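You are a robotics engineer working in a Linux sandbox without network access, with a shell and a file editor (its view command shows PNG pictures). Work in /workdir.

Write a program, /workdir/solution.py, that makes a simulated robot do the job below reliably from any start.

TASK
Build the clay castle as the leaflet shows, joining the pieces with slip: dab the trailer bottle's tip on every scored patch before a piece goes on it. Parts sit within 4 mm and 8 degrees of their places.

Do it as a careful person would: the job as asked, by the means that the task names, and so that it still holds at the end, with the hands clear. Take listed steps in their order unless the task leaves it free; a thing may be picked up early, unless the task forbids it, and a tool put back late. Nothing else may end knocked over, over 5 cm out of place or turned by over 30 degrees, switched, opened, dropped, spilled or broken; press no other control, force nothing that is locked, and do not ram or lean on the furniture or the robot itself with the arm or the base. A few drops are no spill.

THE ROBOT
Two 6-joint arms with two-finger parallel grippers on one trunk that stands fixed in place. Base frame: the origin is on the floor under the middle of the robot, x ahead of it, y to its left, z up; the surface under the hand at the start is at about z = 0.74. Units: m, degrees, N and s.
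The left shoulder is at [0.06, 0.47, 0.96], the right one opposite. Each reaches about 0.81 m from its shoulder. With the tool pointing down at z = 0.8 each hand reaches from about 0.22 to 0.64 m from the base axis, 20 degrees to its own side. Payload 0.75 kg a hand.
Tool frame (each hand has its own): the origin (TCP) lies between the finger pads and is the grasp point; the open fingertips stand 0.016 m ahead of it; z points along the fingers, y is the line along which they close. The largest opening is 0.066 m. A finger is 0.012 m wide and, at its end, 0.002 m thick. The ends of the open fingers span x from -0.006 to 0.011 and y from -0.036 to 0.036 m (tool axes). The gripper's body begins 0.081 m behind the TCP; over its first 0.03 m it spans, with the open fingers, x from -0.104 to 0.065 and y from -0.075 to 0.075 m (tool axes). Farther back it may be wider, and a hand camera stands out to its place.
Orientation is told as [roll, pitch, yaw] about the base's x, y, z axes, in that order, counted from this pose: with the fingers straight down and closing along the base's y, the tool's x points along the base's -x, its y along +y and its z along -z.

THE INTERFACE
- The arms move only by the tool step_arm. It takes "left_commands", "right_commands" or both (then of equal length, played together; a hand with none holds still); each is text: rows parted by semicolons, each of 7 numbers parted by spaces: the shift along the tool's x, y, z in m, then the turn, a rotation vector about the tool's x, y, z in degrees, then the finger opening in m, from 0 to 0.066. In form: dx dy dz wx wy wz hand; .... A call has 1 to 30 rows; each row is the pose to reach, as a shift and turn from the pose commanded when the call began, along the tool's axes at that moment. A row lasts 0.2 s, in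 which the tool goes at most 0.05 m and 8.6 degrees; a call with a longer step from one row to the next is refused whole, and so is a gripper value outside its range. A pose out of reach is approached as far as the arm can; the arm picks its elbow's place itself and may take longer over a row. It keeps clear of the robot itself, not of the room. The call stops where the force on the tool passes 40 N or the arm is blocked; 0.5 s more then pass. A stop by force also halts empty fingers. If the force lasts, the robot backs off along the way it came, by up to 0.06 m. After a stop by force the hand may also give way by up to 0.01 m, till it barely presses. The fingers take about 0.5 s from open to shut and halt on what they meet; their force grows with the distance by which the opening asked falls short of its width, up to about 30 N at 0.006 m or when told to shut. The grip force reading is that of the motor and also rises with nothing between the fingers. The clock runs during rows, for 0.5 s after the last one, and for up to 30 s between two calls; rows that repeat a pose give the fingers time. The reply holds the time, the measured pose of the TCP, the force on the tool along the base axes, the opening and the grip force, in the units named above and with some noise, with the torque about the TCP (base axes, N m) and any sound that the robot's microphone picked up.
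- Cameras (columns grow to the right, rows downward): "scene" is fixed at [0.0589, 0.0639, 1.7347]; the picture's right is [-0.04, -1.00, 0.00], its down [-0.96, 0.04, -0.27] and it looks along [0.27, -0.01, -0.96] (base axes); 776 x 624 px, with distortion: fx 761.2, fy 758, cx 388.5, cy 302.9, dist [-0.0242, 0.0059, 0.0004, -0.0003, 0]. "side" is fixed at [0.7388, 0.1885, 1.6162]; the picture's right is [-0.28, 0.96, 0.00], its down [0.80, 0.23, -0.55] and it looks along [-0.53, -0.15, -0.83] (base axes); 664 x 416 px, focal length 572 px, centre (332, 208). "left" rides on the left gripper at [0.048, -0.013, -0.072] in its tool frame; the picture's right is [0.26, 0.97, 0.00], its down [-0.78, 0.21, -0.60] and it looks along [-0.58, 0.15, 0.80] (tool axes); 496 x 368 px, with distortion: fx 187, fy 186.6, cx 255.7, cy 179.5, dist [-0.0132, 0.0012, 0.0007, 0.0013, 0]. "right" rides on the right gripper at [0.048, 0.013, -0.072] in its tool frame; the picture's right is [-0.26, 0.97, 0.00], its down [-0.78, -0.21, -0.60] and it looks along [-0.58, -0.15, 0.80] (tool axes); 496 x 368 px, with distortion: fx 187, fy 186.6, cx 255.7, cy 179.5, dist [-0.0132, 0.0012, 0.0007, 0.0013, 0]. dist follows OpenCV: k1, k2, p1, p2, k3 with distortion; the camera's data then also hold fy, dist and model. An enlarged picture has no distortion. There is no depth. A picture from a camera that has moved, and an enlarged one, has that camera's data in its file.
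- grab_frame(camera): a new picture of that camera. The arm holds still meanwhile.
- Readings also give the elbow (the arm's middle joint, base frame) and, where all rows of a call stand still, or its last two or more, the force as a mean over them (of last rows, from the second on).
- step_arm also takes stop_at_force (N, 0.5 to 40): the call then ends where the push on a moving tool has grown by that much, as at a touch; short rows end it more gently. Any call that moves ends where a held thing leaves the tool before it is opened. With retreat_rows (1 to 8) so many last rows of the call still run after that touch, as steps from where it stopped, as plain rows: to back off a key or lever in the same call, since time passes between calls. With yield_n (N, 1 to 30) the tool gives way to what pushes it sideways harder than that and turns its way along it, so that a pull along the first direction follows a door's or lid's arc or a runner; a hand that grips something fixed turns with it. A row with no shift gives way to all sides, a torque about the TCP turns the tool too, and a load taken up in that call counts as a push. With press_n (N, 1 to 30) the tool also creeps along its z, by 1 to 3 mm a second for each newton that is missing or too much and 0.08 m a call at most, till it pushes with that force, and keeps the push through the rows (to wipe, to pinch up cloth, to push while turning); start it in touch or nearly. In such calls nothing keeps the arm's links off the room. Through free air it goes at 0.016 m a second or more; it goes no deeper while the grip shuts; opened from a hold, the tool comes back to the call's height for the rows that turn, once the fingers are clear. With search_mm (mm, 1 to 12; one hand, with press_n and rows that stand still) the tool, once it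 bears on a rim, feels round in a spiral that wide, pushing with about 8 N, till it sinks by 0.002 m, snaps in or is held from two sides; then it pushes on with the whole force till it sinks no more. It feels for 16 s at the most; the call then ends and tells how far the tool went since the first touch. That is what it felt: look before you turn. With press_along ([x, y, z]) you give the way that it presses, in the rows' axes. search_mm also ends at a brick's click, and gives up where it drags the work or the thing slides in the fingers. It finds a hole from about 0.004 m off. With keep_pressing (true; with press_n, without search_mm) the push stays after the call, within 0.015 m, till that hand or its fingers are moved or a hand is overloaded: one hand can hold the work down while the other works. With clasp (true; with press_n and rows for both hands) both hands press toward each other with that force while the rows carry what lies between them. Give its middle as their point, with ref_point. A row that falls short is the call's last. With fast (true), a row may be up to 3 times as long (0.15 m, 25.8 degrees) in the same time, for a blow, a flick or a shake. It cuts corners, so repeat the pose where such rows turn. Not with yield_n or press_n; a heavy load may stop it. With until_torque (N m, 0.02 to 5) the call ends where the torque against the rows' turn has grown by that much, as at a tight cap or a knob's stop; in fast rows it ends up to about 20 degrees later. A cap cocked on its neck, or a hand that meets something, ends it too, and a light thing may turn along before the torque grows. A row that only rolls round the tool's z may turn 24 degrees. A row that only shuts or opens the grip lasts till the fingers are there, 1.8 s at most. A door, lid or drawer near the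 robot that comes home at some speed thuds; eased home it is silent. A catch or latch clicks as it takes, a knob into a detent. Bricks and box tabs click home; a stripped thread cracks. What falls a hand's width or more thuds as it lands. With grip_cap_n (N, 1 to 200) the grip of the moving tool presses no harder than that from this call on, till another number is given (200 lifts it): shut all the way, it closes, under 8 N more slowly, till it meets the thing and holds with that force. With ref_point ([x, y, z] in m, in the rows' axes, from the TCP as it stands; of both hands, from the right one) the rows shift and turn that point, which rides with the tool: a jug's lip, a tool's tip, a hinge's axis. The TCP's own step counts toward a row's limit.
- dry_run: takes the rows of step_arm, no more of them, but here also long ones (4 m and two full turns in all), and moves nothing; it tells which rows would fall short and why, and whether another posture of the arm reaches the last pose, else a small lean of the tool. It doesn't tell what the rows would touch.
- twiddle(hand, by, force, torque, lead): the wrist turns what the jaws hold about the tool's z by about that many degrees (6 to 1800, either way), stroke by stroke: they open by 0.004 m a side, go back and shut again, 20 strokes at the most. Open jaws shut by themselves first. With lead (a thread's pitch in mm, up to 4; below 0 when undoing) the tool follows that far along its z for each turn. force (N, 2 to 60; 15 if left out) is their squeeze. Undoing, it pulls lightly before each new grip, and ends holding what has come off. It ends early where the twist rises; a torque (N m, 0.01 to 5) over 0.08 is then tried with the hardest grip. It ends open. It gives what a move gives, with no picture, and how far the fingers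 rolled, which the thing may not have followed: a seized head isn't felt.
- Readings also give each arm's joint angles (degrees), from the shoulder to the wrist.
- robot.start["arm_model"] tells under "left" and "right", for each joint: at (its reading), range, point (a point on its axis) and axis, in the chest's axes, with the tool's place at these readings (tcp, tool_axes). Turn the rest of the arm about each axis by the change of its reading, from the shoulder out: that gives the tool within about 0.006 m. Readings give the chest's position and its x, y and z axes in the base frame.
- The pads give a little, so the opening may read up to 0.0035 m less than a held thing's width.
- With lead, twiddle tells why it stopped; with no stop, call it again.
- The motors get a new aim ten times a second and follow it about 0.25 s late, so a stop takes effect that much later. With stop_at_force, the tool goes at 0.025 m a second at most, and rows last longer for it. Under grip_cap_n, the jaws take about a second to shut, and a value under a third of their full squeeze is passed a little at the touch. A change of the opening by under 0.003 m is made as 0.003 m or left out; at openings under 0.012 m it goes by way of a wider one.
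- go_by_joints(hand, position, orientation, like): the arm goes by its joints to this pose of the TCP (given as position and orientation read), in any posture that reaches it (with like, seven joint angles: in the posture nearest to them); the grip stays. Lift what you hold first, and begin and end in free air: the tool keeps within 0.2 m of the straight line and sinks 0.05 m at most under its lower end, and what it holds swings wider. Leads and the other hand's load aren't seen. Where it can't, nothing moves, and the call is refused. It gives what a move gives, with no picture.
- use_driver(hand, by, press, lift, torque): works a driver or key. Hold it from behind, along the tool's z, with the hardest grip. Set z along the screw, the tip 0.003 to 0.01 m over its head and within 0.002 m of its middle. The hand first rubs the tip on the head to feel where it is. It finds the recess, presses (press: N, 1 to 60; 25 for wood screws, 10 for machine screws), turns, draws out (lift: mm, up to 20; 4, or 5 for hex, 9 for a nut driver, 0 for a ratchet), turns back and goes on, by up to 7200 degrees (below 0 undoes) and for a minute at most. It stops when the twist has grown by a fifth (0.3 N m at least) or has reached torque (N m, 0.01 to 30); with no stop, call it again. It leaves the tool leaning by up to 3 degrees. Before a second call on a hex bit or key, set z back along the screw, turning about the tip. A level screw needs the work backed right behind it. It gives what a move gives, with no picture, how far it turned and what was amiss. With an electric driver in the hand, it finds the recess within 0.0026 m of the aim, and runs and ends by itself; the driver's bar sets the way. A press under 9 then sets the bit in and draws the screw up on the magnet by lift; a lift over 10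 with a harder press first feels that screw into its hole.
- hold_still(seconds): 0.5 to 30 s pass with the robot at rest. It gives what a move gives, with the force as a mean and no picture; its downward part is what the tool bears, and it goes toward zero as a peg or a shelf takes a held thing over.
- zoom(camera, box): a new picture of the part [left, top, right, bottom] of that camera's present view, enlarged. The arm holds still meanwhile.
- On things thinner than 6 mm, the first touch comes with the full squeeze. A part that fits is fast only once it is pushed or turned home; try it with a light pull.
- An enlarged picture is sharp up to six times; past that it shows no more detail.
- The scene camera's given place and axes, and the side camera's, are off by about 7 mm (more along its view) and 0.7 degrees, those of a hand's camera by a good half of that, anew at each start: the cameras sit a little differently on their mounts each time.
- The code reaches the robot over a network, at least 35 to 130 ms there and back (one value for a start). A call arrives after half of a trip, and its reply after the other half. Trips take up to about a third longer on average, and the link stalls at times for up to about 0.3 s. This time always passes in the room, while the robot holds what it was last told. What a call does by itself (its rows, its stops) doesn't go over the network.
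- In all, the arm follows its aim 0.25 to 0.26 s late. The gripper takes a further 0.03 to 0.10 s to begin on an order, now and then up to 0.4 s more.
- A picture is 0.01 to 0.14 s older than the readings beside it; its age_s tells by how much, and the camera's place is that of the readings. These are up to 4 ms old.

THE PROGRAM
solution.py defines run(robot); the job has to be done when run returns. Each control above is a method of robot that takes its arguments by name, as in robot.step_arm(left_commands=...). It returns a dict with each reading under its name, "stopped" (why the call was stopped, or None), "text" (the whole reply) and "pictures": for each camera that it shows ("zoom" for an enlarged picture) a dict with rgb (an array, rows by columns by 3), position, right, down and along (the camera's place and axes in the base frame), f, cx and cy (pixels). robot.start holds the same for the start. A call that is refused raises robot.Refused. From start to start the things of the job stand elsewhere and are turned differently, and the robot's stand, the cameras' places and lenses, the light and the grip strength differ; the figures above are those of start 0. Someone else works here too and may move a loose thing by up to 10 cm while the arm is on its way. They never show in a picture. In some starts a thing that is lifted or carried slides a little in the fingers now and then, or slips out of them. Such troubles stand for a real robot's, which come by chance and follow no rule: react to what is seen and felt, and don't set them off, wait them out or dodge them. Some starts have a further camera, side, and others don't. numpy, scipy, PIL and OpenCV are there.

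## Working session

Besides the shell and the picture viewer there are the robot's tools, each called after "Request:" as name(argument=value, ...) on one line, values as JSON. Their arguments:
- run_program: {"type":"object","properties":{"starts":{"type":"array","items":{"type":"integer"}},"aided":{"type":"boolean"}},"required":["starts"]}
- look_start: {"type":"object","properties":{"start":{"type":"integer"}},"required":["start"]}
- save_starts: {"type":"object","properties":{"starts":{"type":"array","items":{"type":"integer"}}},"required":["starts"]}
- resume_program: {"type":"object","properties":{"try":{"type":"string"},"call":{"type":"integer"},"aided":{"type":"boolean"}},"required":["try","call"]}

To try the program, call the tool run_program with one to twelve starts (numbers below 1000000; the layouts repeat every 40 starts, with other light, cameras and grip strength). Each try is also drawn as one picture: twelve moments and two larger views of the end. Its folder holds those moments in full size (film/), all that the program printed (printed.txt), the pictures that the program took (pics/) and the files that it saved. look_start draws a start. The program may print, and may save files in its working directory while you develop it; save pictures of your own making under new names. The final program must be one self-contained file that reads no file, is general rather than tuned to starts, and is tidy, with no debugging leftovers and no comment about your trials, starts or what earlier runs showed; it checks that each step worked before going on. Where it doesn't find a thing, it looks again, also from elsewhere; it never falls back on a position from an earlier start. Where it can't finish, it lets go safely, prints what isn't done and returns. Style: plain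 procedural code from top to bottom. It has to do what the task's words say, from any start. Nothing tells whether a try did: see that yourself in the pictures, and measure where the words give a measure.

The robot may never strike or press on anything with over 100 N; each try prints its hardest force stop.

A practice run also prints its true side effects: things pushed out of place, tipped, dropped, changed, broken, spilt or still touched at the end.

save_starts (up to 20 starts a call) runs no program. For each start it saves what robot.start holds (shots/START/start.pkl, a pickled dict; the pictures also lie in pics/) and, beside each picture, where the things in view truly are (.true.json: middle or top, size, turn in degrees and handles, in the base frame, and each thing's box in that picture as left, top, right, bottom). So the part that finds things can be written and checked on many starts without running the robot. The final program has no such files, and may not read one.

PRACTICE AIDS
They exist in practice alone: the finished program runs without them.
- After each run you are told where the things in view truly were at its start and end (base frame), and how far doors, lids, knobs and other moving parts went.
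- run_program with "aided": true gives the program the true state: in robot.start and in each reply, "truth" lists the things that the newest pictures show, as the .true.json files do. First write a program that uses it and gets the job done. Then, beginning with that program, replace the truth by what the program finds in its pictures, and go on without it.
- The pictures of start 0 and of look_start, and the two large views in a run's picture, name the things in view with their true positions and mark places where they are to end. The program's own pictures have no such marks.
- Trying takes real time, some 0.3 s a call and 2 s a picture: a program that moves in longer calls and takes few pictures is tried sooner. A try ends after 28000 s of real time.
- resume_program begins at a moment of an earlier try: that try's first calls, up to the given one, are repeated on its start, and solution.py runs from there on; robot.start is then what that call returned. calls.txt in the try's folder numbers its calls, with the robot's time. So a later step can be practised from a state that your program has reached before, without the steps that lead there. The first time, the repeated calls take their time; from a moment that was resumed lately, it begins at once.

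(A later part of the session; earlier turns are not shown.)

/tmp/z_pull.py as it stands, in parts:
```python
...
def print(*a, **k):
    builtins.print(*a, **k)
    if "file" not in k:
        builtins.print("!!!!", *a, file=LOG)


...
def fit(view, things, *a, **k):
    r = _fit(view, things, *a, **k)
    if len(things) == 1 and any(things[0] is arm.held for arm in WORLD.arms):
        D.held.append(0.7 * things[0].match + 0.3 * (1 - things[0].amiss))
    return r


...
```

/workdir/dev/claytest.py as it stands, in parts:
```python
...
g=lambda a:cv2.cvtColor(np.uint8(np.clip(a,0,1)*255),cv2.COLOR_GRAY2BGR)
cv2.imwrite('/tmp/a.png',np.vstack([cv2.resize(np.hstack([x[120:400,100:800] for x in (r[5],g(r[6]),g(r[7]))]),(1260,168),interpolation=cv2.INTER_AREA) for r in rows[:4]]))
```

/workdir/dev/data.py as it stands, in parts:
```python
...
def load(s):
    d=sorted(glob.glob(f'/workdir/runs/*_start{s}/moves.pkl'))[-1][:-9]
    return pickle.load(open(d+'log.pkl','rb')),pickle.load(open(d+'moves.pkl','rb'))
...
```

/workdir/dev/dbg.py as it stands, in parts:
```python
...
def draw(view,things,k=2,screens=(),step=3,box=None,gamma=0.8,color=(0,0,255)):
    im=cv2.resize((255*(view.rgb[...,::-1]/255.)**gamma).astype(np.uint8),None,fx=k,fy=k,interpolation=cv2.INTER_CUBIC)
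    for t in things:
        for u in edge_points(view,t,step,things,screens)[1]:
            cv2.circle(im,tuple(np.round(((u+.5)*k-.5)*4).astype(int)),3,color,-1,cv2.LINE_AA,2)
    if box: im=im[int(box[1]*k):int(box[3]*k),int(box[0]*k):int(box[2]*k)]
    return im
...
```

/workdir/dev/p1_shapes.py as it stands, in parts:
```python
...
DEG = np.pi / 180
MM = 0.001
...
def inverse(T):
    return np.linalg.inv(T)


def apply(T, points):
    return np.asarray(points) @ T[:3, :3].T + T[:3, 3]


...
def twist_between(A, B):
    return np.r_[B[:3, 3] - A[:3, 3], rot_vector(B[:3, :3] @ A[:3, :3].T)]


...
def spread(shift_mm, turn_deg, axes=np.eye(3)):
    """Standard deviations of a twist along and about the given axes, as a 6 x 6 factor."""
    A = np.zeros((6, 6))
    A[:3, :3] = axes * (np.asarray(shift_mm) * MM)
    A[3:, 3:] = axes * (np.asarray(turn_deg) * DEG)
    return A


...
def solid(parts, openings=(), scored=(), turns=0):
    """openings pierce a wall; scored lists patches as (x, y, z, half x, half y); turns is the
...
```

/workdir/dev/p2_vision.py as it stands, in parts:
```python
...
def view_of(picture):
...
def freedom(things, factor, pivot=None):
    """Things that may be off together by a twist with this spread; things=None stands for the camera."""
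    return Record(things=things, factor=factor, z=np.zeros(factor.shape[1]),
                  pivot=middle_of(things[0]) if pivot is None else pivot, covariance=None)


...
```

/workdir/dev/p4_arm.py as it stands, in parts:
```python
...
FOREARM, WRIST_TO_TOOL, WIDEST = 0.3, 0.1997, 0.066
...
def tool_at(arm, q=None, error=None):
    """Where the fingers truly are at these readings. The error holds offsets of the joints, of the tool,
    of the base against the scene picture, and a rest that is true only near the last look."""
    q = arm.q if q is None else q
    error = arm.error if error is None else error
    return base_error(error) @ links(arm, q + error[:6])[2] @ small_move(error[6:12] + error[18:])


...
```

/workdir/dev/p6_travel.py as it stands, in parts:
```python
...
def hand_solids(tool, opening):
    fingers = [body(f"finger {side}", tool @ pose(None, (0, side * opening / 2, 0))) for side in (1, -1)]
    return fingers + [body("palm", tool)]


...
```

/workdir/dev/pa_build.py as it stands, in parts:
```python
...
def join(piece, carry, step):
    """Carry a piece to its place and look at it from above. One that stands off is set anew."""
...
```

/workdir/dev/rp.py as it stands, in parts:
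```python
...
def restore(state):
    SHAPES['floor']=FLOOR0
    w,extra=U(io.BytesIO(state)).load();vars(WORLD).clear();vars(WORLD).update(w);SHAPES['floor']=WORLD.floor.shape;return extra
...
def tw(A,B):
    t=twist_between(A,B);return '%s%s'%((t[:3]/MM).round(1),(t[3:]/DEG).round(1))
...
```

```bash
cd /workdir/dev; grep -n -i "finger" p1_shapes.py p2_vision.py | head -30; cat rp.py; sed -n 1,200p z_debug.py
```

```text
p1_shapes.py:177:def finger(side):
p1_shapes.py:210:    "finger 1": solid(finger(1)),
p1_shapes.py:211:    "finger -1": solid(finger(-1)),
exec(open('/workdir/dev/dbg.py').read())
import io
class Rob:
    class Refused(Exception): pass
class U(pickle.Unpickler):
    def persistent_load(s,p):
        return {'robot':lambda:Rob(),'shape':lambda:SHAPES[p[1]],'fixed':lambda:{'platform':PLATFORM,'table':TABLE}[p[1]],'rgb':lambda:None}[p[0]]()
FLOOR0=SHAPES['floor']
def restore(state):
    SHAPES['floor']=FLOOR0
    w,extra=U(io.BytesIO(state)).load();vars(WORLD).clear();vars(WORLD).update(w);SHAPES['floor']=WORLD.floor.shape;return extra
def rundir(run): return glob.glob('/workdir/runs/%s*'%run)[0] if not os.path.isdir('/workdir/runs/'+run) else '/workdir/runs/'+run
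def load_look(run,n):
    state,meta,png,truth=pickle.load(open('%s/L%03d.pkl'%(rundir(run),n),'rb'))
    args=restore(state);pic=dict(meta,rgb=cv2.imdecode(png,1))
    WORLD.robot.zoom=lambda **k:{'pictures':{'zoom':pic}}
    return args,truth
def load_plan(run,n):
    state,cam,jpg=pickle.load(open('%s/P%03d.pkl'%(rundir(run),n),'rb'))
    args=restore(state);return make_view(cv2.imdecode(jpg,1),*cam),args[0]
def tw(A,B):
    t=twist_between(A,B);return '%s%s'%((t[:3]/MM).round(1),(t[3:]/DEG).round(1))
def cached_plan(s):
    jpg,cam,B,L,lay=pickle.load(open('/workdir/plans/%d.pkl'%s,'rb'))
    return make_view(cv2.imdecode(jpg,1),*cam),body('board',B),body('leaflet',L),lay


# ================================================================ DEV ONLY
import faulthandler
faulthandler.enable(open("fault.txt", "w"))
import pickle, time, io, traceback, builtins
LOG = open('log.txt', 'w')
np.set_printoptions(precision=1, suppress=True, linewidth=200)
D = Record(held=[], n=0, truth={}, depth=0, pics=0, fits=[], calls=0)
DN = {'castle floor': 'floor', 'gate wall': 'gate wall', 'window wall': 'window wall', 'short wall': 'short wall',
      'round tower': 'tower', 'cone roof': 'cone', 'battlement roof': 'roof', 'square turret': 'turret',
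      'pyramid spire': 'spire', 'slip trailer bottle': 'bottle', 'trailer stand': 'stand', 'clay pieces board': 'board'}


def say(*a):
    print(f"[{WORLD.time:5.0f} c{D.calls} p{D.pics}]", *a, flush=True, file=LOG)


def print(*a, **k):
    builtins.print(*a, **k)
    if "file" not in k:
        builtins.print("!!!!", *a, file=LOG)


class DRobot:
    def __init__(s, r):
        s.r, s.start, s.Refused = r, r.start, r.Refused

    def __getattr__(s, name):
        def call(**k):
            reply = getattr(s.r, name)(**k)
            D.calls += 1
            D.pics += len(reply.get("pictures") or {})
            if reply.get("truth"):
                D.truth = reply["truth"]
            D.reply = reply
            return reply
        return call


class DPickler(pickle.Pickler):
    def persistent_id(s, o):
        if isinstance(o, DRobot):
            return ("robot", 0)
        if isinstance(o, Record):
            for k, v in SHAPES.items():
                if o is v and (k != "floor" or v.height < 0.02):
                    return ("shape", k)
            if o is PLATFORM or o is TABLE:
                return ("fixed", o.kind)
        if isinstance(o, np.ndarray) and o.dtype == np.uint8 and o.ndim == 3:
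            return ("rgb", 0)


def dumps(*extra):
    f = io.BytesIO()
    DPickler(f).dump((vars(WORLD), extra))
    return f.getvalue()


def overlay(view, things, name):
    im = view.rgb[..., ::-1].copy()
    for t in things + view.riders:
        col = (0, 255, 0) if among(t, view.riders) else (255, 0, 0) if getattr(t, "match", 1) > 0.5 else (0, 0, 255)
        for u in edge_points(view, t, 5, things, without(view.riders, t))[1]:
            cv2.circle(im, tuple(int(n) for n in np.round(u * 4)), 3, col, -1, cv2.LINE_AA, 2)
    cv2.imwrite(name, im, [cv2.IMWRITE_JPEG_QUALITY, 80])


def tw(A, B):
    t = twist_between(A, B)
    return f"{t[:3] / MM}{t[3:] / DEG}".replace("  ", " ")


def truth_vs(thing, ref):
    """error of my relative position thing-ref against the truth (mm)"""
    def centre(t):
        c = corners_of(t) if t.kind != "floor" else apply(t.T, [[0, -.0065, .005]])
        return (c.min(0) + c.max(0)) / 2
    got = []
    for t in (thing, ref):
        c = [np.array(x["centre"]) for x in D.truth if DN.get(x["name"]) == t.kind]
        if not c:
            return ""
        got.append(min(c, key=lambda p: np.linalg.norm(p - centre(t))) - centre(t))
    return f"true-mine {(got[0] - got[1]) / MM}"


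_best_fit, _hand_view, _look = best_fit, hand_view, look


def best_fit(*a, **k):
    r = _best_fit(*a, **k)
    D.fits.append(r[0])
    return r


_fit = fit


def fit(view, things, *a, **k):
    r = _fit(view, things, *a, **k)
    if len(things) == 1 and any(things[0] is arm.held for arm in WORLD.arms):
        D.held.append(0.7 * things[0].match + 0.3 * (1 - things[0].amiss))
    return r


def hand_view(*a, **k):
    D.view = _hand_view(*a, **k)
    return D.view


def look(arm, focus, points, least=0.5, rivals=(), widths=(1, 1, 2.5, 2.5)):
    D.n += 1
    D.fits, D.held, t0 = [], [], time.process_time()
    state = dumps(arm, focus, points, least, rivals, widths)
    tool, grip, before = tool_at(arm), arm.grip, [t.T for t in focus]
    D.view = None
    try:
        return _look(arm, focus, points, least, rivals, widths)
    finally:
        if D.view is not None:
            s = f"L{D.n} {arm.name[0]} q{'/'.join('%.2f' % q for q in D.fits)} h{'%.2f' % D.held[0] if D.held else ''}{'/%.2f' % max(D.held[1:]) if D.held[1:] else ''} {time.process_time() - t0:.1f}s tool{tw(tool, tool_at(arm))}"
            for t, T in zip(focus, before):
                s += f" {t.kind}({getattr(t, 'seen', 0)},{getattr(t, 'match', 0):.2f},{getattr(t, 'firm', 0):.2f}){tw(T, t.T)}"
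            if len(focus) == 2:
                s += " " + truth_vs(*focus)
            if arm.held is not None:
                arm.held.T = tool_at(arm) @ arm.grip
                s += f" held({getattr(arm.held, 'seen', 0)}){tw(grip, arm.grip)} {truth_vs(arm.held, WORLD.floor)}"
            say(s, *[f"MISSED {t.kind}({t.seen},{t.match:.2f})" for t in getattr(D.view, "things", []) if t.missed])
            p = D.reply["pictures"]["zoom"]
            pickle.dump((state, {k: v for k, v in p.items() if k != "rgb"}, cv2.imencode(".png", p["rgb"])[1], D.truth),
                        open(f"L{D.n:03d}.pkl", "wb"))
            overlay(D.view, getattr(D.view, "things", []), f"L{D.n:03d}.jpg")


def traced(name, describe, result=lambda r: ""):
    inner = globals()[name]

    def outer(*a, **k):
        if describe:
            say(name, describe(*a, **k))
        t0 = time.process_time()
        r = inner(*a, **k)
        if result(r) or time.process_time() - t0 > 3 and not describe:
            say(" ", name, "->", result(r), f"{time.process_time() - t0:.1f}s")
        return r
    globals()[name] = outer


def tilt_deg(tool):
    return round(float(np.arccos(np.clip(-tool[2, 2], -1, 1)) / DEG))


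traced("pick", lambda p, c, again=False: f"{p.kind} {c.arm.name} tilt {tilt_deg(p.T @ c.grasp)} at {p.T[:3, 3] / MM} cost {c.cost:.1f} {again * 'AGAIN'}")
traced("bring_to_castle", lambda a, s: s.kind)
traced("set_anew", lambda p, c, s, place, now: f"{p.kind} {now}")
traced("lift_off", None, lambda r: "FREE" if r else "STUCK")
traced("put_down", lambda a, anchor, *r, **k: f"{a.held.kind} on {anchor.kind}")
traced("dab_patch", lambda a, p: f"{apply(p.under.seat, p.spots)[0] / MM} grip {tilt_deg(a.grip @ pose(TOOL_DOWN) @ pose(TOOL_DOWN))} in view {tip_in_view(a, a.grip)}")
traced("touch_down", None, lambda r: f"{r / MM:.1f}")
traced("find_fingers", None, lambda r: str(r))
traced("route", None)
traced("bottle_carry", None)
traced("clear_away", lambda *a: "")
traced("is_bare", None, lambda r: "BARE" * int(r))
traced("review", lambda s: s.kind)
traced("recover", lambda: "")
_settle, _set_fingers, _locate, _build_round, _release = settle, set_fingers, locate, build_round, release


def settle(arm, goal, before=(), way=UP, touch=False):
    r = _settle(arm, goal, before, way, touch)
    say(f"    settle{' touch' * touch} miss", tw(tool_at(arm, goal), tool_at(arm)), "F", D.reply[arm.name + "_ft_force"])
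    return r


def set_fingers(arm, opening):
    _set_fingers(arm, opening)
    say(f"    fingers {opening / MM:.1f} -> {arm.opening / MM:.1f}")


def locate(plan, check):
    D.n += 1
    t0 = time.process_time()
    pickle.dump((dumps(check), (plan.T, plan.f, *plan.centre), cv2.imencode(".png", plan.rgb)[1]),
                open(f"P{D.n:03d}.pkl", "wb"))
    _locate(plan, check)
    say(f"P{D.n} {time.process_time() - t0:.1f}s lost {[t.kind for t in WORLD.things if t.lost]} tipped",
        [(t.kind, round(float(tilt_of(t.T) / DEG))) for t in present() if not t.flat or tilt_of(t.T) > 0.1], "unknown",
        [t.kind for t in WORLD.pieces if not t.known])
    overlay(plan, present() + [WORLD.board, WORLD.leaflet], f"P{D.n:03d}.jpg")


def build_round(steps):
    say("ROUND", [s.kind for s in steps])
    open(f"W{D.calls:04d}.pkl", "wb").write(dumps())
    _build_round(steps)
    if PULL and all(s.joined for s in steps):
```

```bash
cd /workdir/dev; sed -n 170,192p p1_shapes.py; sed -n 93,106p p4_arm.py; sed -n 10,21p p6_travel.py; ls ../runs/058_start5019/pics | head -20; grep -n "def fit\b" -A75 p2_vision.py; ls *.py
```

```text
def bottle(z):
    return [lathed([(16, z + 60), (19.2, z + 64.8), (19.2, z + 133.4), (16.1, z + 137.7)]),
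            lathed([(10, z + 54), (10, z + 60)], 16), lathed([(1.5, z), (4.8, z + 54)], 12)]


def finger(side):
    def level(z, xs, ys):
        return [(x, side * y, z) for x in xs for y in ys]

    waist = level(-28, (-17.4, 16.6), (4, 20.9))
    return [convex(level(16, (-2.4, 7.7), (0, 1.45)) + waist),
            convex(waist + level(-55, (-32, 28), (5, 26)) + level(-81, (-32, 28), (5, 26)))]


BARE_FLOOR = solid([floor_plate(), block((-14.6, 14.6), (-52.5, -39), (0, 5))], turns=1,
                   scored=[(0, 22, 10, 41, 4), (-37, 0, 10, 4, 14), (37, 0, 10, 4, 14), (-27.7, -22, 10, 13.5, 4),
                           (27.7, -22, 10, 13.5, 4), (-68.3, 0, 10, 12, 12), (68.3, 0, 10, 12, 12)])
SHAPES = {
    "floor": BARE_FLOOR,
    "bare floor": BARE_FLOOR,
    "window wall": solid(wall(41.7), [arch(-17, 6.4, 20, 41.8), arch(17, 6.4, 20, 41.8)], [(0, 0, 55, 39, 3.5)], 2),
def new_arm(name, start):
    arm = Record(name=name, side=1.0 if name == "right" else -1.0, asked=WIDEST, held=None, grip=None, width=0.0,
                 error=np.zeros(24), doubt=np.diag(ERROR_SPREAD ** 2), last_look=None, looks=0, fingers_found=False,
                 clay=None, adrift=False, jolted=False,
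                 way=np.zeros(6), lag=np.zeros(6), last_settled=np.zeros(6), parked=False)
    tool = read_pose(start, arm)
    arm.command = pose(TOOL_DOWN if np.trace(TOOL_DOWN @ tool[:3, :3]) > 2.99 else tool[:3, :3],
                       tool[:3, 3] + 0.005 * UP)
    arm.lens = view_of(start["pictures"][name])
    arm.mount = inverse(tool) @ arm.lens.T
    return arm


def send(arm, poses, **options):
def hand_solids(tool, opening):
    fingers = [body(f"finger {side}", tool @ pose(None, (0, side * opening / 2, 0))) for side in (1, -1)]
    return fingers + [body("palm", tool)]


def with_load(arm, tool):
    """The hand's solids at this pose, with what it holds."""
    if arm.held is None:
        return hand_solids(tool, arm.asked)
    return hand_solids(tool, arm.width) + [body(arm.held.kind, tool @ arm.grip)]


000_left.json
000_left.png
000_right.json
000_right.png
000_scene.json
000_scene.png
000_side.json
000_side.png
006_scene.json
006_scene.png
007_zoom.json
007_zoom.png
008_zoom.json
008_zoom.png
009_zoom.json
009_zoom.png
010_zoom.json
010_zoom.png
011_zoom.json
011_zoom.png
209:def fit(view, things, freedoms, screens=(), others=(), step=4.0, wide=True):
210-    """Move the camera and things within their freedoms till the things' edges lie on the picture's.
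211-
212-    screens and others only hide. Each thing gets seen (number of visible edge points) and
213-    match (the share of them that lie on an edge); each freedom gets its remaining covariance."""
214-    solids = list(things) + list(others)
215-    screens = list(screens) + without(view.riders, *things)
216-    movers = [[view] + view.riders if f.things is None else f.things for f in freedoms]
217-    origins = [[t.T for t in group] for group in movers]
218-    spans = np.cumsum([0] + [len(f.z) for f in freedoms])
219-
220-    def place():
221-        for f, group, origin in zip(freedoms, movers, origins):
222-            for thing, T in zip(group, origin):
223-                thing.T = twisted(T, f.factor @ f.z, f.pivot)
224-
225-    def gather(chosen):
226-        found = [edge_points(view, t, step, solids, screens) for t in chosen]
227-        owner = np.concatenate([np.full(len(p[0]), i) for i, p in enumerate(found)])
228-        return owner, *(np.vstack(a) for a in zip(*found))
229-
230-    def flow_of(f, chosen, owner, points):
231-        moved = [f.things is None or among(t, f.things) for t in chosen]
232-        sign = -1.0 if f.things is None else 1.0
233-        return sign * np.array(moved)[owner, None, None] * (pixel_flow(view, points, f.pivot) @ f.factor)
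234-
235-    for f in freedoms if wide else ():
236-        chosen = things if f.things is None else f.things
237-        owner, points, pixels, normals = gather(chosen)
238-        if len(points) >= 12:
239-            some = RNG.permutation(len(points))[:300]
240-            f.z = search(view, pixels[some], normals[some], flow_of(f, chosen, owner[some], points[some]))
241-            place()
242-    information = np.eye(spans[-1])
243-    for reach in (3.0, 2.5, 2.0, 1.5):
244-        owner, points, pixels, normals = gather(things)
245-        counts = np.bincount(owner, minlength=len(things))
246-        on_edge = np.zeros(len(points))
247-        if len(points) < 8:
248-            break
249-        offset, clear = nearest_edges(view, pixels, normals, reach)
250-        J = np.einsum("ni,nik->nk", normals, np.concatenate([flow_of(f, things, owner, points) for f in freedoms], 2))
251-        z, change = np.concatenate([f.z for f in freedoms]), np.zeros(spans[-1])
252-        trust = clear / 0.7 ** 2 / np.sqrt(1 + counts[owner] / 30)
253-        for _ in range(4):
254-            weight = trust / (1 + ((offset - J @ change) / (0.4 * reach)) ** 2) ** 2
255-            information = np.eye(len(z)) + J.T @ (J * weight[:, None])
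256-            change = np.linalg.solve(information, J.T @ (weight * offset) - z)
257-        for f, a, b in zip(freedoms, spans, spans[1:]):
258-            f.z = (z + change)[a:b]
259-        place()
260-        on_edge = (np.abs(offset - J @ change) < 1.0) * np.minimum(clear / 0.6, 1)
261-    covariance = np.linalg.inv(information)
262-    for f, a, b in zip(freedoms, spans, spans[1:]):
263-        f.covariance = f.factor @ covariance[a:b, a:b] @ f.factor.T
264-    for i, thing in enumerate(things):
265-        own = owner == i
266-        thing.seen, thing.match = counts[i], on_edge[own].sum() / max(counts[i], 1)
267-        thing.firm, thing.amiss = firmness(view, points[own], normals[own], on_edge[own])
268-    return on_edge.mean() if len(on_edge) else 0.0
ages.py
bare.py
carrystat.py
claytest.py
dabpics.py
data.py
dbg.py
dettest.py
dettest2.py
dragstat.py
drops.py
dropstat.py
droptest.py
e1.py
e10.py
e2.py
e3.py
e4.py
e5.py
e6.py
e7.py
e8.py
e9.py
ed.py
floormove.py
floortrace.py
hbshow.py
heldbench.py
heldjumps.py
heldpic.py
heldstat.py
heldtry.py
joinerr.py
joinstat.py
k0.py
lk.py
mock.py
moved.py
ov.py
p1_shapes.py
p2_vision.py
p3_survey.py
p4_arm.py
p5_identify.py
p6_travel.py
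p7_look.py
p8_locate.py
p9_route.py
pa_build.py
plans.py
raw.py
refine.py
relstat.py
rp.py
score.py
seats.py
seats2.py
seatstat.py
tooltrace.py
touchstat.py
x1.py
x10.py
x2.py
x3.py
x4.py
x5.py
x6.py
x7.py
x8.py
x9.py
z_debug.py
z_resume.py
```

```bash
cd /workdir/dev; cat ../runs/058_start5019/pics/007_zoom.json; echo; cat dbg.py; sed -n 1,60p p2_vision.py; grep -n "def search" -A32 p2_vision.py; head -14 ../runs/058_start5019/calls.txt | cut -c1-150
```

```text
{"position": [0.1235, -0.3053, 1.7034], "right": [0.6385, -0.7696, 0.0], "down": [-0.7083, -0.5876, -0.3911], "along": [0.301, 0.2497, -0.9203], "f": 2324.2, "cx": 848.5, "cy": 816.9, "age_s": 0.102}
import sys,os,glob,pickle,json,time
sys.path.insert(0,'/workdir');sys.path.insert(0,'/workdir/dev')
for _f in sorted(glob.glob('/workdir/dev/p[0-9a]_*.py')): exec(compile(open(_f).read(),_f,'exec'))
from mont import mont
from data import load
np.set_printoptions(precision=3,suppress=True,linewidth=200)
NAMES={'castle floor':'floor','gate wall':'gate wall','window wall':'window wall','short wall':'short wall','round tower':'tower','cone roof':'cone','battlement roof':'roof','square turret':'turret','pyramid spire':'spire','slip trailer bottle':'bottle','trailer stand':'stand','clay pieces board':'board'}
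def truth_bodies(ts,all=False):
    out={}
    for t in ts:
        if t['name'] in NAMES and (all or t['tilt']<3):
            k=NAMES[t['name']];R=rot_z(t['yaw']*DEG);b=body(k,pose(R,np.array(t['centre'])-R@SHAPES[k].middle));b.tilt=t['tilt'];b.c=np.array(t['centre'])
            if t['tilt']<3: b.T[2,3]=t['foot_top_z'][0]
            out[(k,tuple(np.round(t['centre'],2)))]=b
    return list(out.values())
def draw(view,things,k=2,screens=(),step=3,box=None,gamma=0.8,color=(0,0,255)):
    im=cv2.resize((255*(view.rgb[...,::-1]/255.)**gamma).astype(np.uint8),None,fx=k,fy=k,interpolation=cv2.INTER_CUBIC)
    for t in things:
        for u in edge_points(view,t,step,things,screens)[1]:
            cv2.circle(im,tuple(np.round(((u+.5)*k-.5)*4).astype(int)),3,color,-1,cv2.LINE_AA,2)
    if box: im=im[int(box[1]*k):int(box[3]*k),int(box[0]*k):int(box[2]*k)]
    return im
def mosaic_of(s):
    log=load(s)[0];raw=view_of(log[0]['pic']);board=find_board(raw)
    c=board.T[:2,3];m=plan_view(raw.T[:3,3],c-[0.2,0.42],c+[0.32,0.56],0.6*MM);paint(m,raw);like=m.rgb.copy()
    for e in log:
        if e['tag']=='tile': paint(m,view_of(e['pic']),like)
    allt={}
    for e in log:
        for t in e['truth'] or []: allt[t['name'],tuple(np.round(t['centre'],2))]=t
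    return m,board,list(allt.values())


# ---------------------------------------------------------------- pictures

def make_view(rgb, T, f, cx, cy):
    """An undistorted picture with its camera (T: right, down, along, place) and what rides with that camera."""
    return Record(rgb=rgb, T=T, f=f, centre=np.array([cx, cy]), size=np.array(rgb.shape[1::-1]),
                  channels=None, maps={}, riders=[])


def view_of(picture):
    rgb = picture["rgb"]
    f, cx, cy = picture["f"], picture["cx"], picture["cy"]
    if picture.get("dist") is not None:
        lens = np.array([[f, 0, cx], [0, picture.get("fy", f), cy], [0, 0, 1]])
        ideal = np.array([[f, 0, cx], [0, f, cy], [0, 0, 1]])
        grid = cv2.initUndistortRectifyMap(lens, np.asarray(picture["dist"], float), None, ideal,
                                           rgb.shape[1::-1], cv2.CV_32FC1)
        rgb = cv2.remap(rgb, *grid, cv2.INTER_CUBIC, borderMode=cv2.BORDER_REPLICATE)
    axes = Rotation.from_matrix(np.c_[picture["right"], picture["down"], picture["along"]]).as_matrix()
    return make_view(rgb, pose(axes, picture["position"]), f, cx - 0.5, cy - 0.5)


def project(view, points):
    local = (np.asarray(points) - view.T[:3, 3]) @ view.T[:3, :3]
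    return view.f * local[..., :2] / np.maximum(local[..., 2:], 1e-3) + view.centre


def onto_level(view, pixels, z):
    """Where the rays through these pixels meet the level z."""
    flat = (np.asarray(pixels, float) - view.centre) / view.f
    rays = np.concatenate([flat, np.ones_like(flat[..., :1])], -1) @ view.T[:3, :3].T
    return view.T[:3, 3] + rays * ((z - view.T[2, 3]) / rays[..., 2:])


def cropped(view, point, radius, pixel):
    """The part of a view within radius of a point, resampled to pixels of that size there."""
    depth = (point - view.T[:3, 3]) @ view.T[:3, 2]
    scale = depth / pixel / view.f
    half = int(radius / pixel)
    offset = half - scale * project(view, point)
    reach = int(half / scale) + 4
    x0, y0 = np.clip(project(view, point).astype(int) - reach, 0, view.size - 1)
    part = view.rgb[y0:y0 + 2 * reach, x0:x0 + 2 * reach]
    if scale < 0.8:
        part = cv2.GaussianBlur(part, (0, 0), 0.35 / scale)
    warp = np.c_[np.eye(2) * scale, offset + scale * np.array([x0, y0])]
    rgb = cv2.warpAffine(part, warp, (2 * half, 2 * half), borderMode=cv2.BORDER_REPLICATE)
    return make_view(rgb, view.T, view.f * scale, *(view.centre * scale + offset))


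def channels(view):
    """Brightness (thin dark score lines closed over) and two colour ratios, all logarithmic."""
    if view.channels is None:
        light = np.log(view.rgb.astype(np.float32) + 10)
        red, green, blue = light.transpose(2, 0, 1)
        bright = cv2.morphologyEx((red + green + blue) / 3, cv2.MORPH_CLOSE, np.ones((3, 3), np.uint8))
        view.channels = np.dstack([cv2.GaussianBlur(bright, (0, 0), 0.6),
                                   cv2.GaussianBlur(3.0 * (green - red), (0, 0), 0.9),
                                   cv2.GaussianBlur(1.5 * (blue - green), (0, 0), 0.9)])
158:def search(view, pixels, normals, flow):
159-    """Random search for the deviation (in standard deviations) that puts most points on edges."""
160-    flow = flow.astype(np.float32)
161-    layer = direction_layer(normals)
162-    gains, axes = np.linalg.eigh(np.einsum("nik,nil->kl", flow, flow) / len(flow))
163-    gains = np.sqrt(np.maximum(gains, 1e-9))
164-    cells = np.prod(np.maximum(gains / 1.2, 1))
165-    trials = RNG.standard_normal((int(np.clip(60 * cells, 300, 5000)), flow.shape[2])) * 1.3
166-    trials[0] = 0
167-    for blur, jitter in ((4, 3.0), (4, 1.5), (2, 0.9), (2, 0.5), (1, 0)):
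168-        if blur > 2 and gains.max() < 1.5:
169-            continue
170-        z = trials.astype(np.float32)
171-        score = look_up(edge_maps(view, blur), layer, pixels[:, 0] + z @ flow[:, 0].T,
172-                        pixels[:, 1] + z @ flow[:, 1].T).mean(1) - 0.004 * (z * z).sum(1)
173-        best = trials[np.argsort(-score)[:25]]
174-        steps = RNG.standard_normal((400, len(gains))) * np.minimum(jitter / gains, 0.6) @ axes.T
175-        trials = np.vstack([best, np.repeat(best, 16, 0) + steps])
176-    return best[0]
177-
178-
179-def nearest_edges(view, pixels, normals, reach):
180-    """For each point the offset along its normal to the likeliest edge, and how clear that edge is."""
181-    offsets = np.arange(-reach - 1.5, reach + 1.6, 0.5, dtype=np.float32)
182-    line = (pixels[:, None] + offsets[:, None] * normals[:, None]).astype(np.float32)
183-    side = (normals[:, None, ::-1] * [1.3, -1.3]).astype(np.float32)
184-    profile = sum(cv2.remap(channels(view), line + k * side, None, cv2.INTER_LINEAR,
185-                            borderMode=cv2.BORDER_REPLICATE) for k in (-1, 0, 1)) / 3
186-    slope = np.linalg.norm(profile[:, 2:] - profile[:, :-2], axis=2)
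187-    left, mid, right = slope[:, :-2], slope[:, 1:-1], slope[:, 2:]
188-    clear = mid ** 2 / (mid ** 2 + 0.035 ** 2) * ((mid >= left) & (mid > right))
189-    liking = clear * np.sqrt(mid / (slope.max(1, keepdims=True) + 1e-6))
190-    pick = np.arange(len(pixels)), (liking * np.exp(-0.5 * (offsets[2:-2] / (0.7 * reach)) ** 2)).argmax(1)
1 1.4 s step_arm
2 2.8 s step_arm
3 6.9 s step_arm
4 8.9 s step_arm
5 8.9 s grab_frame
6 9.7 s zoom
7 9.7 s zoom
8 9.8 s zoom
9 9.9 s zoom
10 9.9 s zoom
11 10.0 s zoom
12 10.1 s zoom
13 10.1 s zoom
14 10.2 s zoom
```

```bash
cd /workdir/dev; cat > fingerset.py <<'E'
exec(open('/workdir/dev/rp.py').read())
out=[]
for d in sorted(glob.glob('/workdir/runs/0[45]*_start*')):
    Ls=sorted(glob.glob(d+'/L*.pkl'))[:16]
    if not Ls or not os.path.isdir(d+'/pics'): continue
    js={}
    for f in sorted(glob.glob(d+'/pics/*_zoom.json'))[:70]: js[f]=json.load(open(f))
    names=list(js)
    seen={}
    for L in Ls:
        try:
            state,meta,png,truth=pickle.load(open(L,'rb'));args=restore(state)
        except Exception as e: break
        arm=args[0]
        if arm.held is not None or arm.opening<0.0655: continue
        if arm.name not in seen:
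            if arm.looks: continue
            v=view_of(dict(meta,rgb=np.zeros((2,2,3),np.uint8)));nominal=inverse(tool_at(arm))@v.T
            k=[i for i,n in enumerate(names) if np.allclose(js[n]['position'],meta['position'],atol=3e-4) and abs(js[n]['f']-meta['f'])>1]
            if not k: continue
            n=names[k[0]]
            rec=dict(run=os.path.basename(d),arm=arm.name,nominal=nominal,found=arm.mount,pic=n[:-5]+'.png',meta=js[n],more=[])
            seen[arm.name]=rec;out.append(rec)
        if len(seen[arm.name]['more'])<5: seen[arm.name]['more'].append(L)
pickle.dump(out,open('/tmp/fingerset.pkl','wb'))
print(len(out))
T=np.array([twist_between(r['nominal'],r['found']) for r in out]);T[:,:3]/=MM;T[:,3:]/=DEG
print(T.mean(0),T.std(0))
for r,t in zip(out,T):
    if (np.abs(t-T.mean(0))/T.std(0)).max()>2.6: print(r['run'],r['arm'],t.round(1))
E
python3 fingerset.py
```

```text
202
[-0.766  0.048 -0.028 -0.02  -0.09  -0.062] [3.28  2.482 4.103 0.233 0.237 0.266]
040_start111 right [ 8.  -1.  -1.3  0.   0.3  0.2]
042_start2018 left [-1.6  1.7  3.3 -0.7 -0.1 -0.1]
042_start2032 right [-1.1 -1.6 -1.1  0.2 -0.5  0.7]
045_start2048 right [-1.2  1.6 -2.9 -0.7 -0.1  0. ]
049_start4032 left [-0.7 -3.1 -0.9  0.7  0.4  0.2]
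049_start4032 right [ 2.   1.3  4.3 -0.3 -0.8 -0.1]
049_start4036 right [-6.1  1.7  4.  -0.6 -0.4 -0. ]
050_start4010 left [-2.7  5.1 -0.5 -0.   0.2 -0.8]
051_start4010 left [-2.7  5.3 -0.5  0.   0.2 -0.8]
052_start4032 left [-1.2 -2.9 -0.8  0.7  0.4  0.2]
052_start4032 right [ 2.2  1.6  4.6 -0.2 -0.8 -0.1]
054_start4054 right [ 0.6  0.8 -3.6 -0.7 -0.2  0.3]
```

```bash
cd /workdir/dev; cat > fingertest.py <<'E'
exec(open('/workdir/dev/rp.py').read())
S=pickle.load(open('/tmp/fingerset.pkl','rb'))
def setup(r):
    v=view_of(dict(r['meta'],rgb=cv2.imread(r['pic'])[...,::-1].copy()));v.T=r['nominal']
    fingers=hand_solids(np.eye(4),WIDEST)[:2]
    for f in fingers: f.shape=solid(f.shape.parts[:1])
    return v,fingers
if __name__=='__main__':
  ims=[]
  for r in S:
    v,fingers=setup(r);res=[]
    for k in range(5):
        v.T=r['nominal']
        m=fit(v,fingers,[freedom(None,spread(3,0.35),v.T[:3,3].copy())],step=3)
        res.append((m,[f.match for f in fingers],v.T))
    tips=np.array([[0,-.033,.016],[0,.033,.016]])
    def off(A,B): return (apply(inverse(A),tips)-apply(inverse(B),tips)).mean(0)/MM
    d=[np.linalg.norm(off(x[2],r['found'])) for x in res]
    if max(d)>1.0 or min(x[0] for x in res)<0.66 or '5019' in r['run']:
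        print(r['run'],r['arm'],tw(r['nominal'],r['found']),' | '.join('%.2f(%.2f %.2f) d%.1f'%(x[0],*x[1],e) for x,e in zip(res,d)))
E
OMP_NUM_THREADS=1 python3 fingertest.py
```

```text
040_start107 right [-6.4 -5.3  4.2][0.1 0.3 0.1] 0.91(0.89 0.93) d0.0 | 0.91(0.90 0.92) d0.0 | 0.91(0.90 0.93) d0.0 | 0.72(0.39 0.94) d2.1 | 0.92(0.90 0.93) d0.0
041_start41 right [-5.6 -4.2  8.7][ 0.1 -0.1 -0.1] 0.81(0.61 0.99) d0.2 | 0.82(0.62 0.99) d0.2 | 0.83(0.63 0.99) d0.2 | 0.68(0.34 0.99) d1.6 | 0.82(0.61 0.99) d0.2
041_start73 right [-0.6  6.5 -7.1][-0.1 -0.3  0.1] 0.59(0.41 0.89) d0.1 | 0.61(0.44 0.89) d0.5 | 0.59(0.42 0.87) d0.2 | 0.59(0.42 0.89) d0.1 | 0.59(0.42 0.88) d0.1
042_start2022 left [-5.3  4.4  4. ][-0.  -0.2 -0.1] 0.62(0.84 0.39) d2.4 | 0.63(0.85 0.39) d1.7 | 0.61(0.87 0.32) d0.1 | 0.63(0.86 0.38) d2.3 | 0.63(0.85 0.39) d3.1
049_start4009 right [ 6.7  1.2 -7.5][-0.2 -0.6 -0.6] 0.68(0.52 0.89) d0.2 | 0.83(0.80 0.87) d0.7 | 0.84(0.81 0.87) d0.7 | 0.83(0.81 0.87) d0.8 | 0.64(0.46 0.87) d0.1
049_start4036 left [-7.7  0.8  3.3][-0.1 -0.2 -0.1] 0.61(0.95 0.34) d0.1 | 0.95(0.94 0.95) d0.1 | 0.50(0.90 0.17) d0.2 | 0.95(0.94 0.95) d0.1 | 0.50(0.89 0.18) d0.2
052_start4009 right [ 7.1  1.6 -8.3][-0.3 -0.6 -0.5] 0.81(0.77 0.87) d0.2 | 0.83(0.80 0.87) d0.2 | 0.62(0.42 0.88) d0.9 | 0.65(0.46 0.90) d1.2 | 0.62(0.42 0.88) d1.0
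056_start5064 left [-5.8  5.5  9.3][ 0.1 -0.1 -0.3] 0.46(0.68 0.18) d1.6 | 0.68(0.99 0.30) d1.1 | 0.34(0.44 0.20) d2.6 | 0.45(0.65 0.20) d1.7 | 0.45(0.66 0.20) d2.0
057_start5019 left [ 3.5 -0.9 -0.2][ 0.1 -0.2 -0.2] 0.71(0.45 0.92) d0.1 | 0.56(0.28 0.80) d9.8 | 0.72(0.50 0.90) d0.1 | 0.71(0.46 0.91) d0.1 | 0.56(0.29 0.80) d9.7
057_start5019 right [ 0.6  0.2 -0.9][-0.1 -0.3  0.2] 0.92(0.90 0.94) d0.0 | 0.92(0.90 0.94) d0.0 | 0.92(0.90 0.94) d0.0 | 0.92(0.90 0.94) d0.0 | 0.92(0.90 0.94) d0.0
058_start5019 left [ 3.7 -0.8 -0.3][ 0.1 -0.2 -0.1] 0.71(0.48 0.90) d0.0 | 0.54(0.24 0.80) d9.4 | 0.70(0.46 0.90) d0.2 | 0.55(0.25 0.82) d9.5 | 0.54(0.24 0.81) d9.5
058_start5019 right [ 0.7  0.3 -1. ][-0.1 -0.3  0.2] 0.93(0.92 0.94) d0.0 | 0.93(0.92 0.94) d0.0 | 0.93(0.92 0.94) d0.0 | 0.93(0.92 0.94) d0.0 | 0.93(0.92 0.94) d0.0
```

```bash
cd /workdir/dev; cat > /tmp/f.py <<'E'
exec(open('/workdir/dev/fingertest.py').read().split("if __name__")[0])
ims=[]
for name,arm in [('058_start5019','left'),('056_start5064','left'),('042_start2022','left'),('041_start73','right'),('052_start4009','right'),('058_start6019','left')]:
    r=[x for x in S if x['run']==name and x['arm']==arm][0]
    v,f=setup(r);v.T=r['found']
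    im=draw(v,f,k=1.5,step=5,gamma=0.55);cv2.putText(im,name+arm,(5,20),0,.6,(0,255,255),2);ims.append(cv2.resize(im,(744,552)))
cv2.imwrite('/tmp/a.png',np.vstack([np.hstack(ims[i:i+2]) for i in (0,2,4)]))
E
python3 /tmp/f.py
```

```text
(no output)
```

View /tmp/a.png

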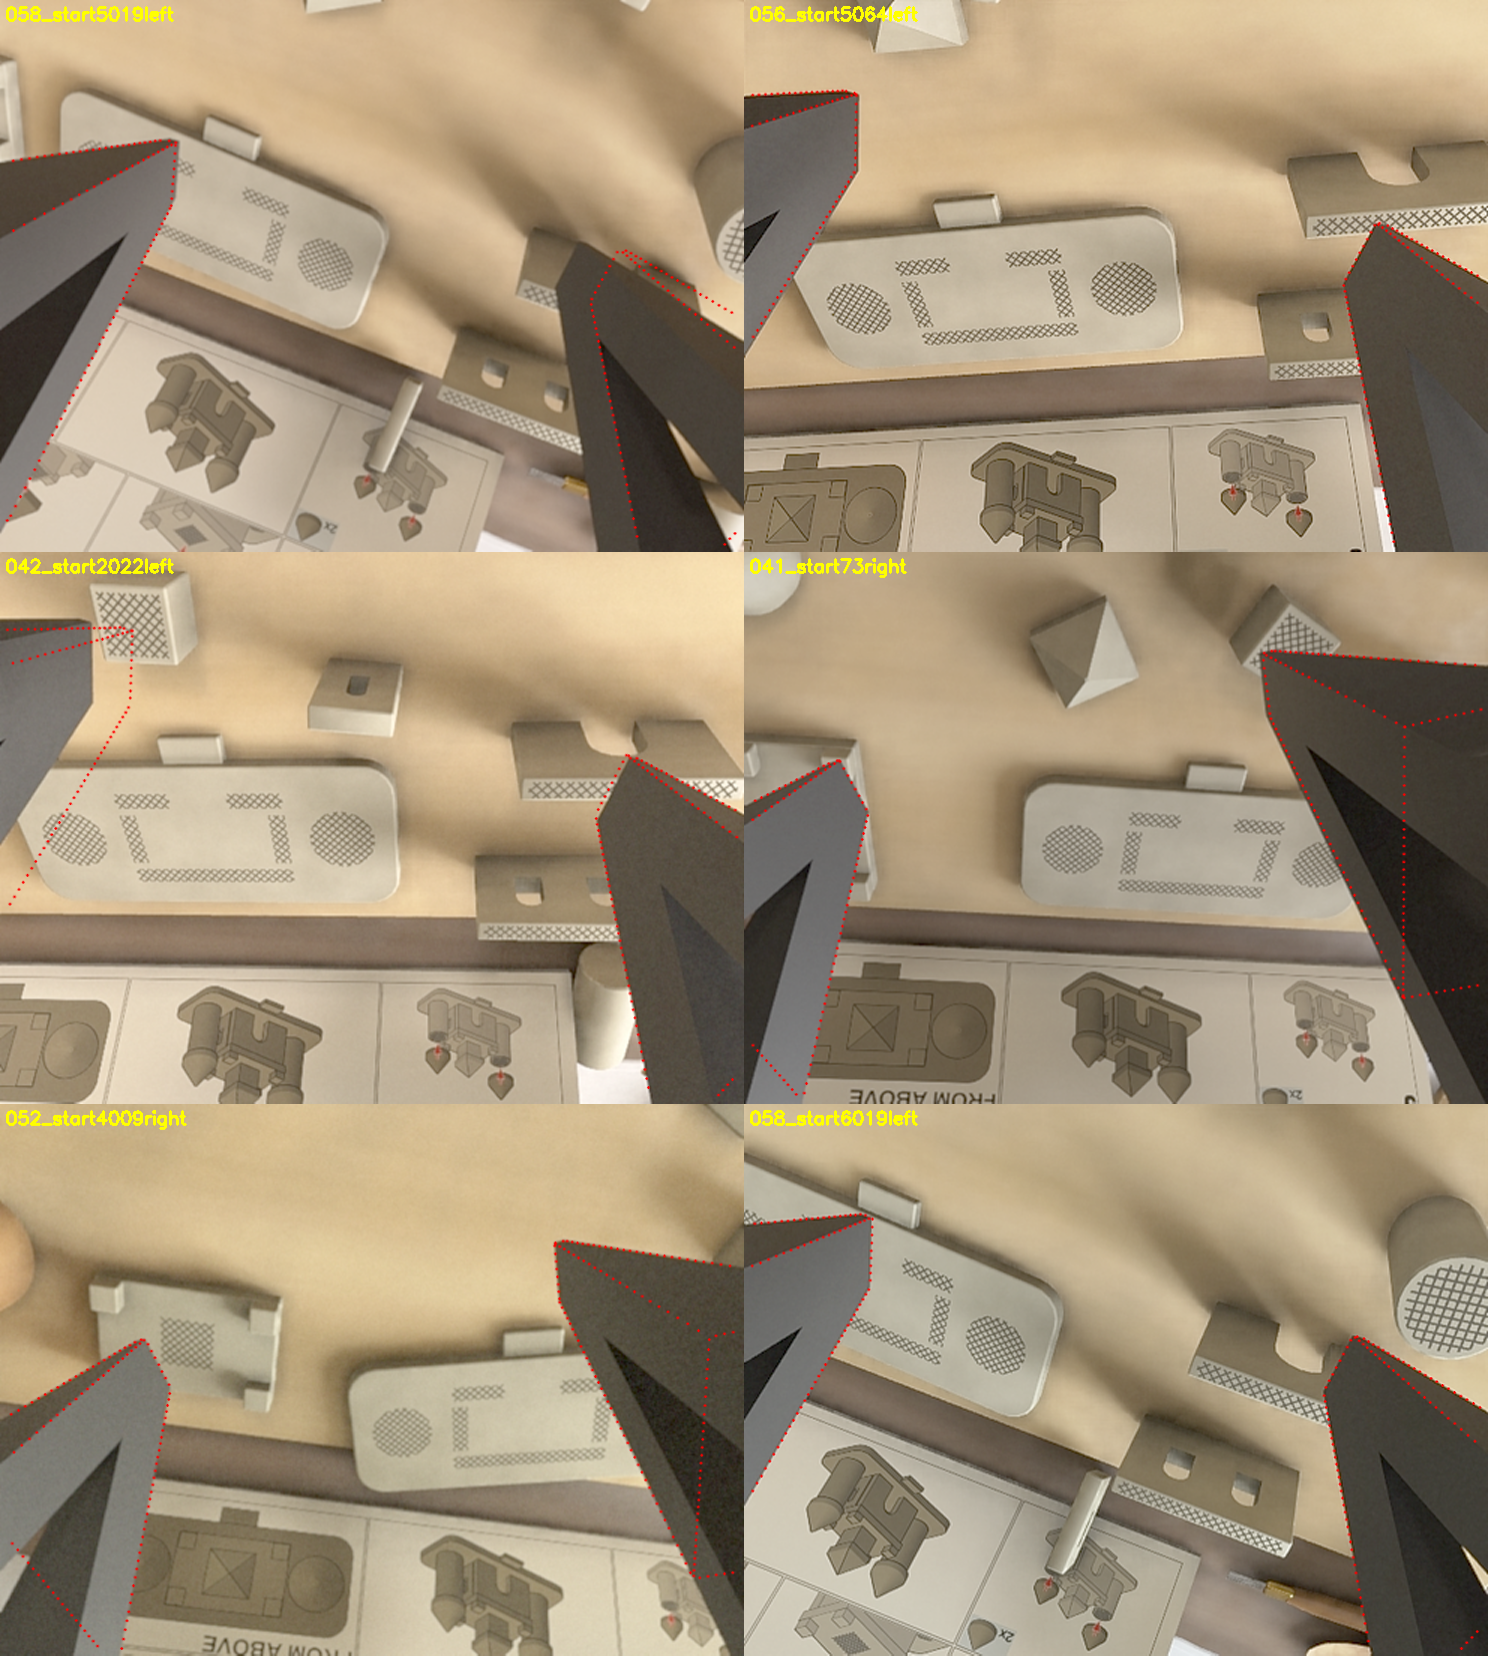

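```bash
cd /workdir/dev; sed -n 60,157p p2_vision.py; sed -n 192,208p p2_vision.py
```

```text
                                   cv2.GaussianBlur(1.5 * (blue - green), (0, 0), 0.9)])
    return view.channels


def clay_tint(colours, clay):
    """How well colours agree with that of the clay, lit or in the warm shade of the board (0 to 1)."""
    hue, blue = np.moveaxis((colours - clay)[..., 1:], -1, 0)
    return np.clip((0.2 - np.abs(hue - blue)) / 0.1, 0, 1) * np.clip((0.2 - blue) / 0.08, 0, 1)


def edge_maps(view, blur):
    """For eight directions of the normal, how surely an edge passes near each pixel (0 to 1)."""
    if 0 not in view.maps:
        gx = cv2.Sobel(channels(view), -1, 1, 0, scale=1 / 8)
        gy = cv2.Sobel(channels(view), -1, 0, 1, scale=1 / 8)
        a, b, total = (cv2.GaussianBlur(m.sum(2), (0, 0), 0.8) for m in (gx * gx - gy * gy, 2 * gx * gy,
                                                                       gx * gx + gy * gy))
        noise = 0.03 ** 2 + cv2.GaussianBlur(total, (0, 0), 3.0)
        view.maps[0] = [np.maximum(a * np.float32(np.cos(t)) + b * np.float32(np.sin(t)) - 0.5 * total, 0)
                        * 2 / (total + 0.6 * noise) for t in np.arange(8) * np.pi / 4]
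    if blur not in view.maps:
        disc = cv2.getStructuringElement(cv2.MORPH_ELLIPSE, (2 * int(blur / 2) + 1,) * 2)
        maps = np.array([cv2.GaussianBlur(cv2.dilate(m, disc), (0, 0), blur / 2) for m in view.maps[0]])
        maps[:, [0, -1]] = maps[:, :, [0, -1]] = 0.1
        view.maps[blur] = maps
    return view.maps[blur]


def look_up(maps, layer, x, y):
    height, width = maps.shape[1:]
    x = np.clip(x + 0.5, 0, width - 1).astype(np.int32)
    y = np.clip(y + 0.5, 0, height - 1).astype(np.int32)
    return maps.ravel()[(layer * height + y) * width + x]


# ---------------------------------------------------------------- fitting solids to pictures

def hidden(eye, points, things, margin=-0.3 * MM):
    """Which points lie behind or in these things, grown by the margin."""
    result = np.zeros(len(points), bool)
    for thing in things:
        back = inverse(thing.T)
        start, local = apply(back, eye), apply(back, points)
        rays = local - start
        lengths = (rays * rays).sum(1)
        for part in thing.shape.parts:
            along = np.clip(rays @ (part.middle - start) / lengths, 0, 1)
            miss = start + along[:, None] * rays - part.middle
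            near = np.flatnonzero((miss * miss).sum(1) < (part.radius + abs(margin)) ** 2)
            if len(near):
                at_eye = part.planes[:, :3] @ start + part.planes[:, 3] - margin
                slope = rays[near] @ part.planes[:, :3].T + 1e-12
                cut = -at_eye / slope
                enter = np.where(slope < 0, cut, 0).max(1)
                leave = np.where(slope > 0, cut, 1).min(1)
                result[near[np.maximum(enter, 0) < np.minimum(leave, 1)]] = True
    return result


def edge_points(view, thing, step, others=(), screens=(), plain=False):
    """Points about step pixels apart on the thing's visible edges, with the edges' normals in the picture.

    plain leaves out the openings and takes nothing as hidden but what faces away."""
    shape, eye = thing.shape, view.T[:3, 3]
    facing = shape.faces @ np.r_[apply(inverse(thing.T), eye), 1] > 0
    drawn = (facing[:, 0] != facing[:, 1]) | (facing[:, 0] & shape.sharp)
    ends = apply(thing.T, shape.ends[drawn & ~(shape.pierced & (plain or not thing.known))])
    depth = np.maximum((ends.mean(1) - eye) @ view.T[:3, 2], 0.04)
    sight = ends.mean(1) - eye
    across = np.cross(ends[:, 1] - ends[:, 0], sight / np.linalg.norm(sight, axis=1)[:, None])
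    run = np.r_[0, np.cumsum(np.minimum(np.linalg.norm(across, axis=1) * view.f / depth, 2000))]
    marks = np.arange(step / 2, run[-1], step)
    edge = np.searchsorted(run, marks) - 1
    tangents = ends[edge, 1] - ends[edge, 0]
    points = ends[edge, 0] + tangents * ((marks - run[edge]) / np.diff(run)[edge])[:, None]
    pixels = project(view, points)
    keep = ((pixels > 4) & (pixels < view.size - 5)).all(1) & ((points - eye) @ view.T[:3, 2] > 0.02)
    if not plain:
        keep[keep] = ~hidden(eye, points[keep], [thing] + [t for t in others if t is not thing])
        keep[keep] = ~hidden(eye, points[keep], screens, 1.2 * MM)
    points, pixels = points[keep], pixels[keep]
    way = project(view, points + 1e-3 * tangents[keep]) - pixels
    normals = way[:, ::-1] * [1, -1] / np.maximum(np.linalg.norm(way, axis=1), 1e-12)[:, None]
    return points, pixels, normals


def direction_layer(normals):
    return np.round(np.arctan2(normals[:, 1], normals[:, 0]) * 8 / np.pi).astype(np.int32) % 8


def pixel_flow(view, points, pivot):
    """How the points' pixels move with a twist about the pivot (n x 2 x 6)."""
    local = (points - view.T[:3, 3]) @ view.T[:3, :3]
    rows = view.T[:3, :2].T - (local[:, :2] / local[:, 2:])[:, :, None] * view.T[:3, 2]
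    rows *= (view.f / local[:, 2])[:, None, None]
    return np.concatenate([rows, np.cross((points - pivot)[:, None], rows)], 2)


    return offsets[2:-2][pick[1]] + np.clip(0.25 * (left[pick] - right[pick]) / bend, -0.3, 0.3), clear[pick]


def firmness(view, points, normals, on_edge):
    """Of the edge points that fix a level direction, the least share that lies on an edge, and the largest off one."""
    pull = np.einsum("ni,nik->nk", normals, pixel_flow(view, points, view.T[:3, 3])[:, :, :2])
    pull *= ((points - view.T[:3, 3]) @ view.T[:3, 2] / view.f)[:, None]
    on, off = (eigvalsh(pull.T @ (pull * w[:, None]), pull.T @ pull + 5 * np.eye(2)) for w in (on_edge, 1 - on_edge))
    return on[0], off[1]


def freedom(things, factor, pivot=None):
    """Things that may be off together by a twist with this spread; things=None stands for the camera."""
    return Record(things=things, factor=factor, z=np.zeros(factor.shape[1]),
                  pivot=middle_of(things[0]) if pivot is None else pivot, covariance=None)
```

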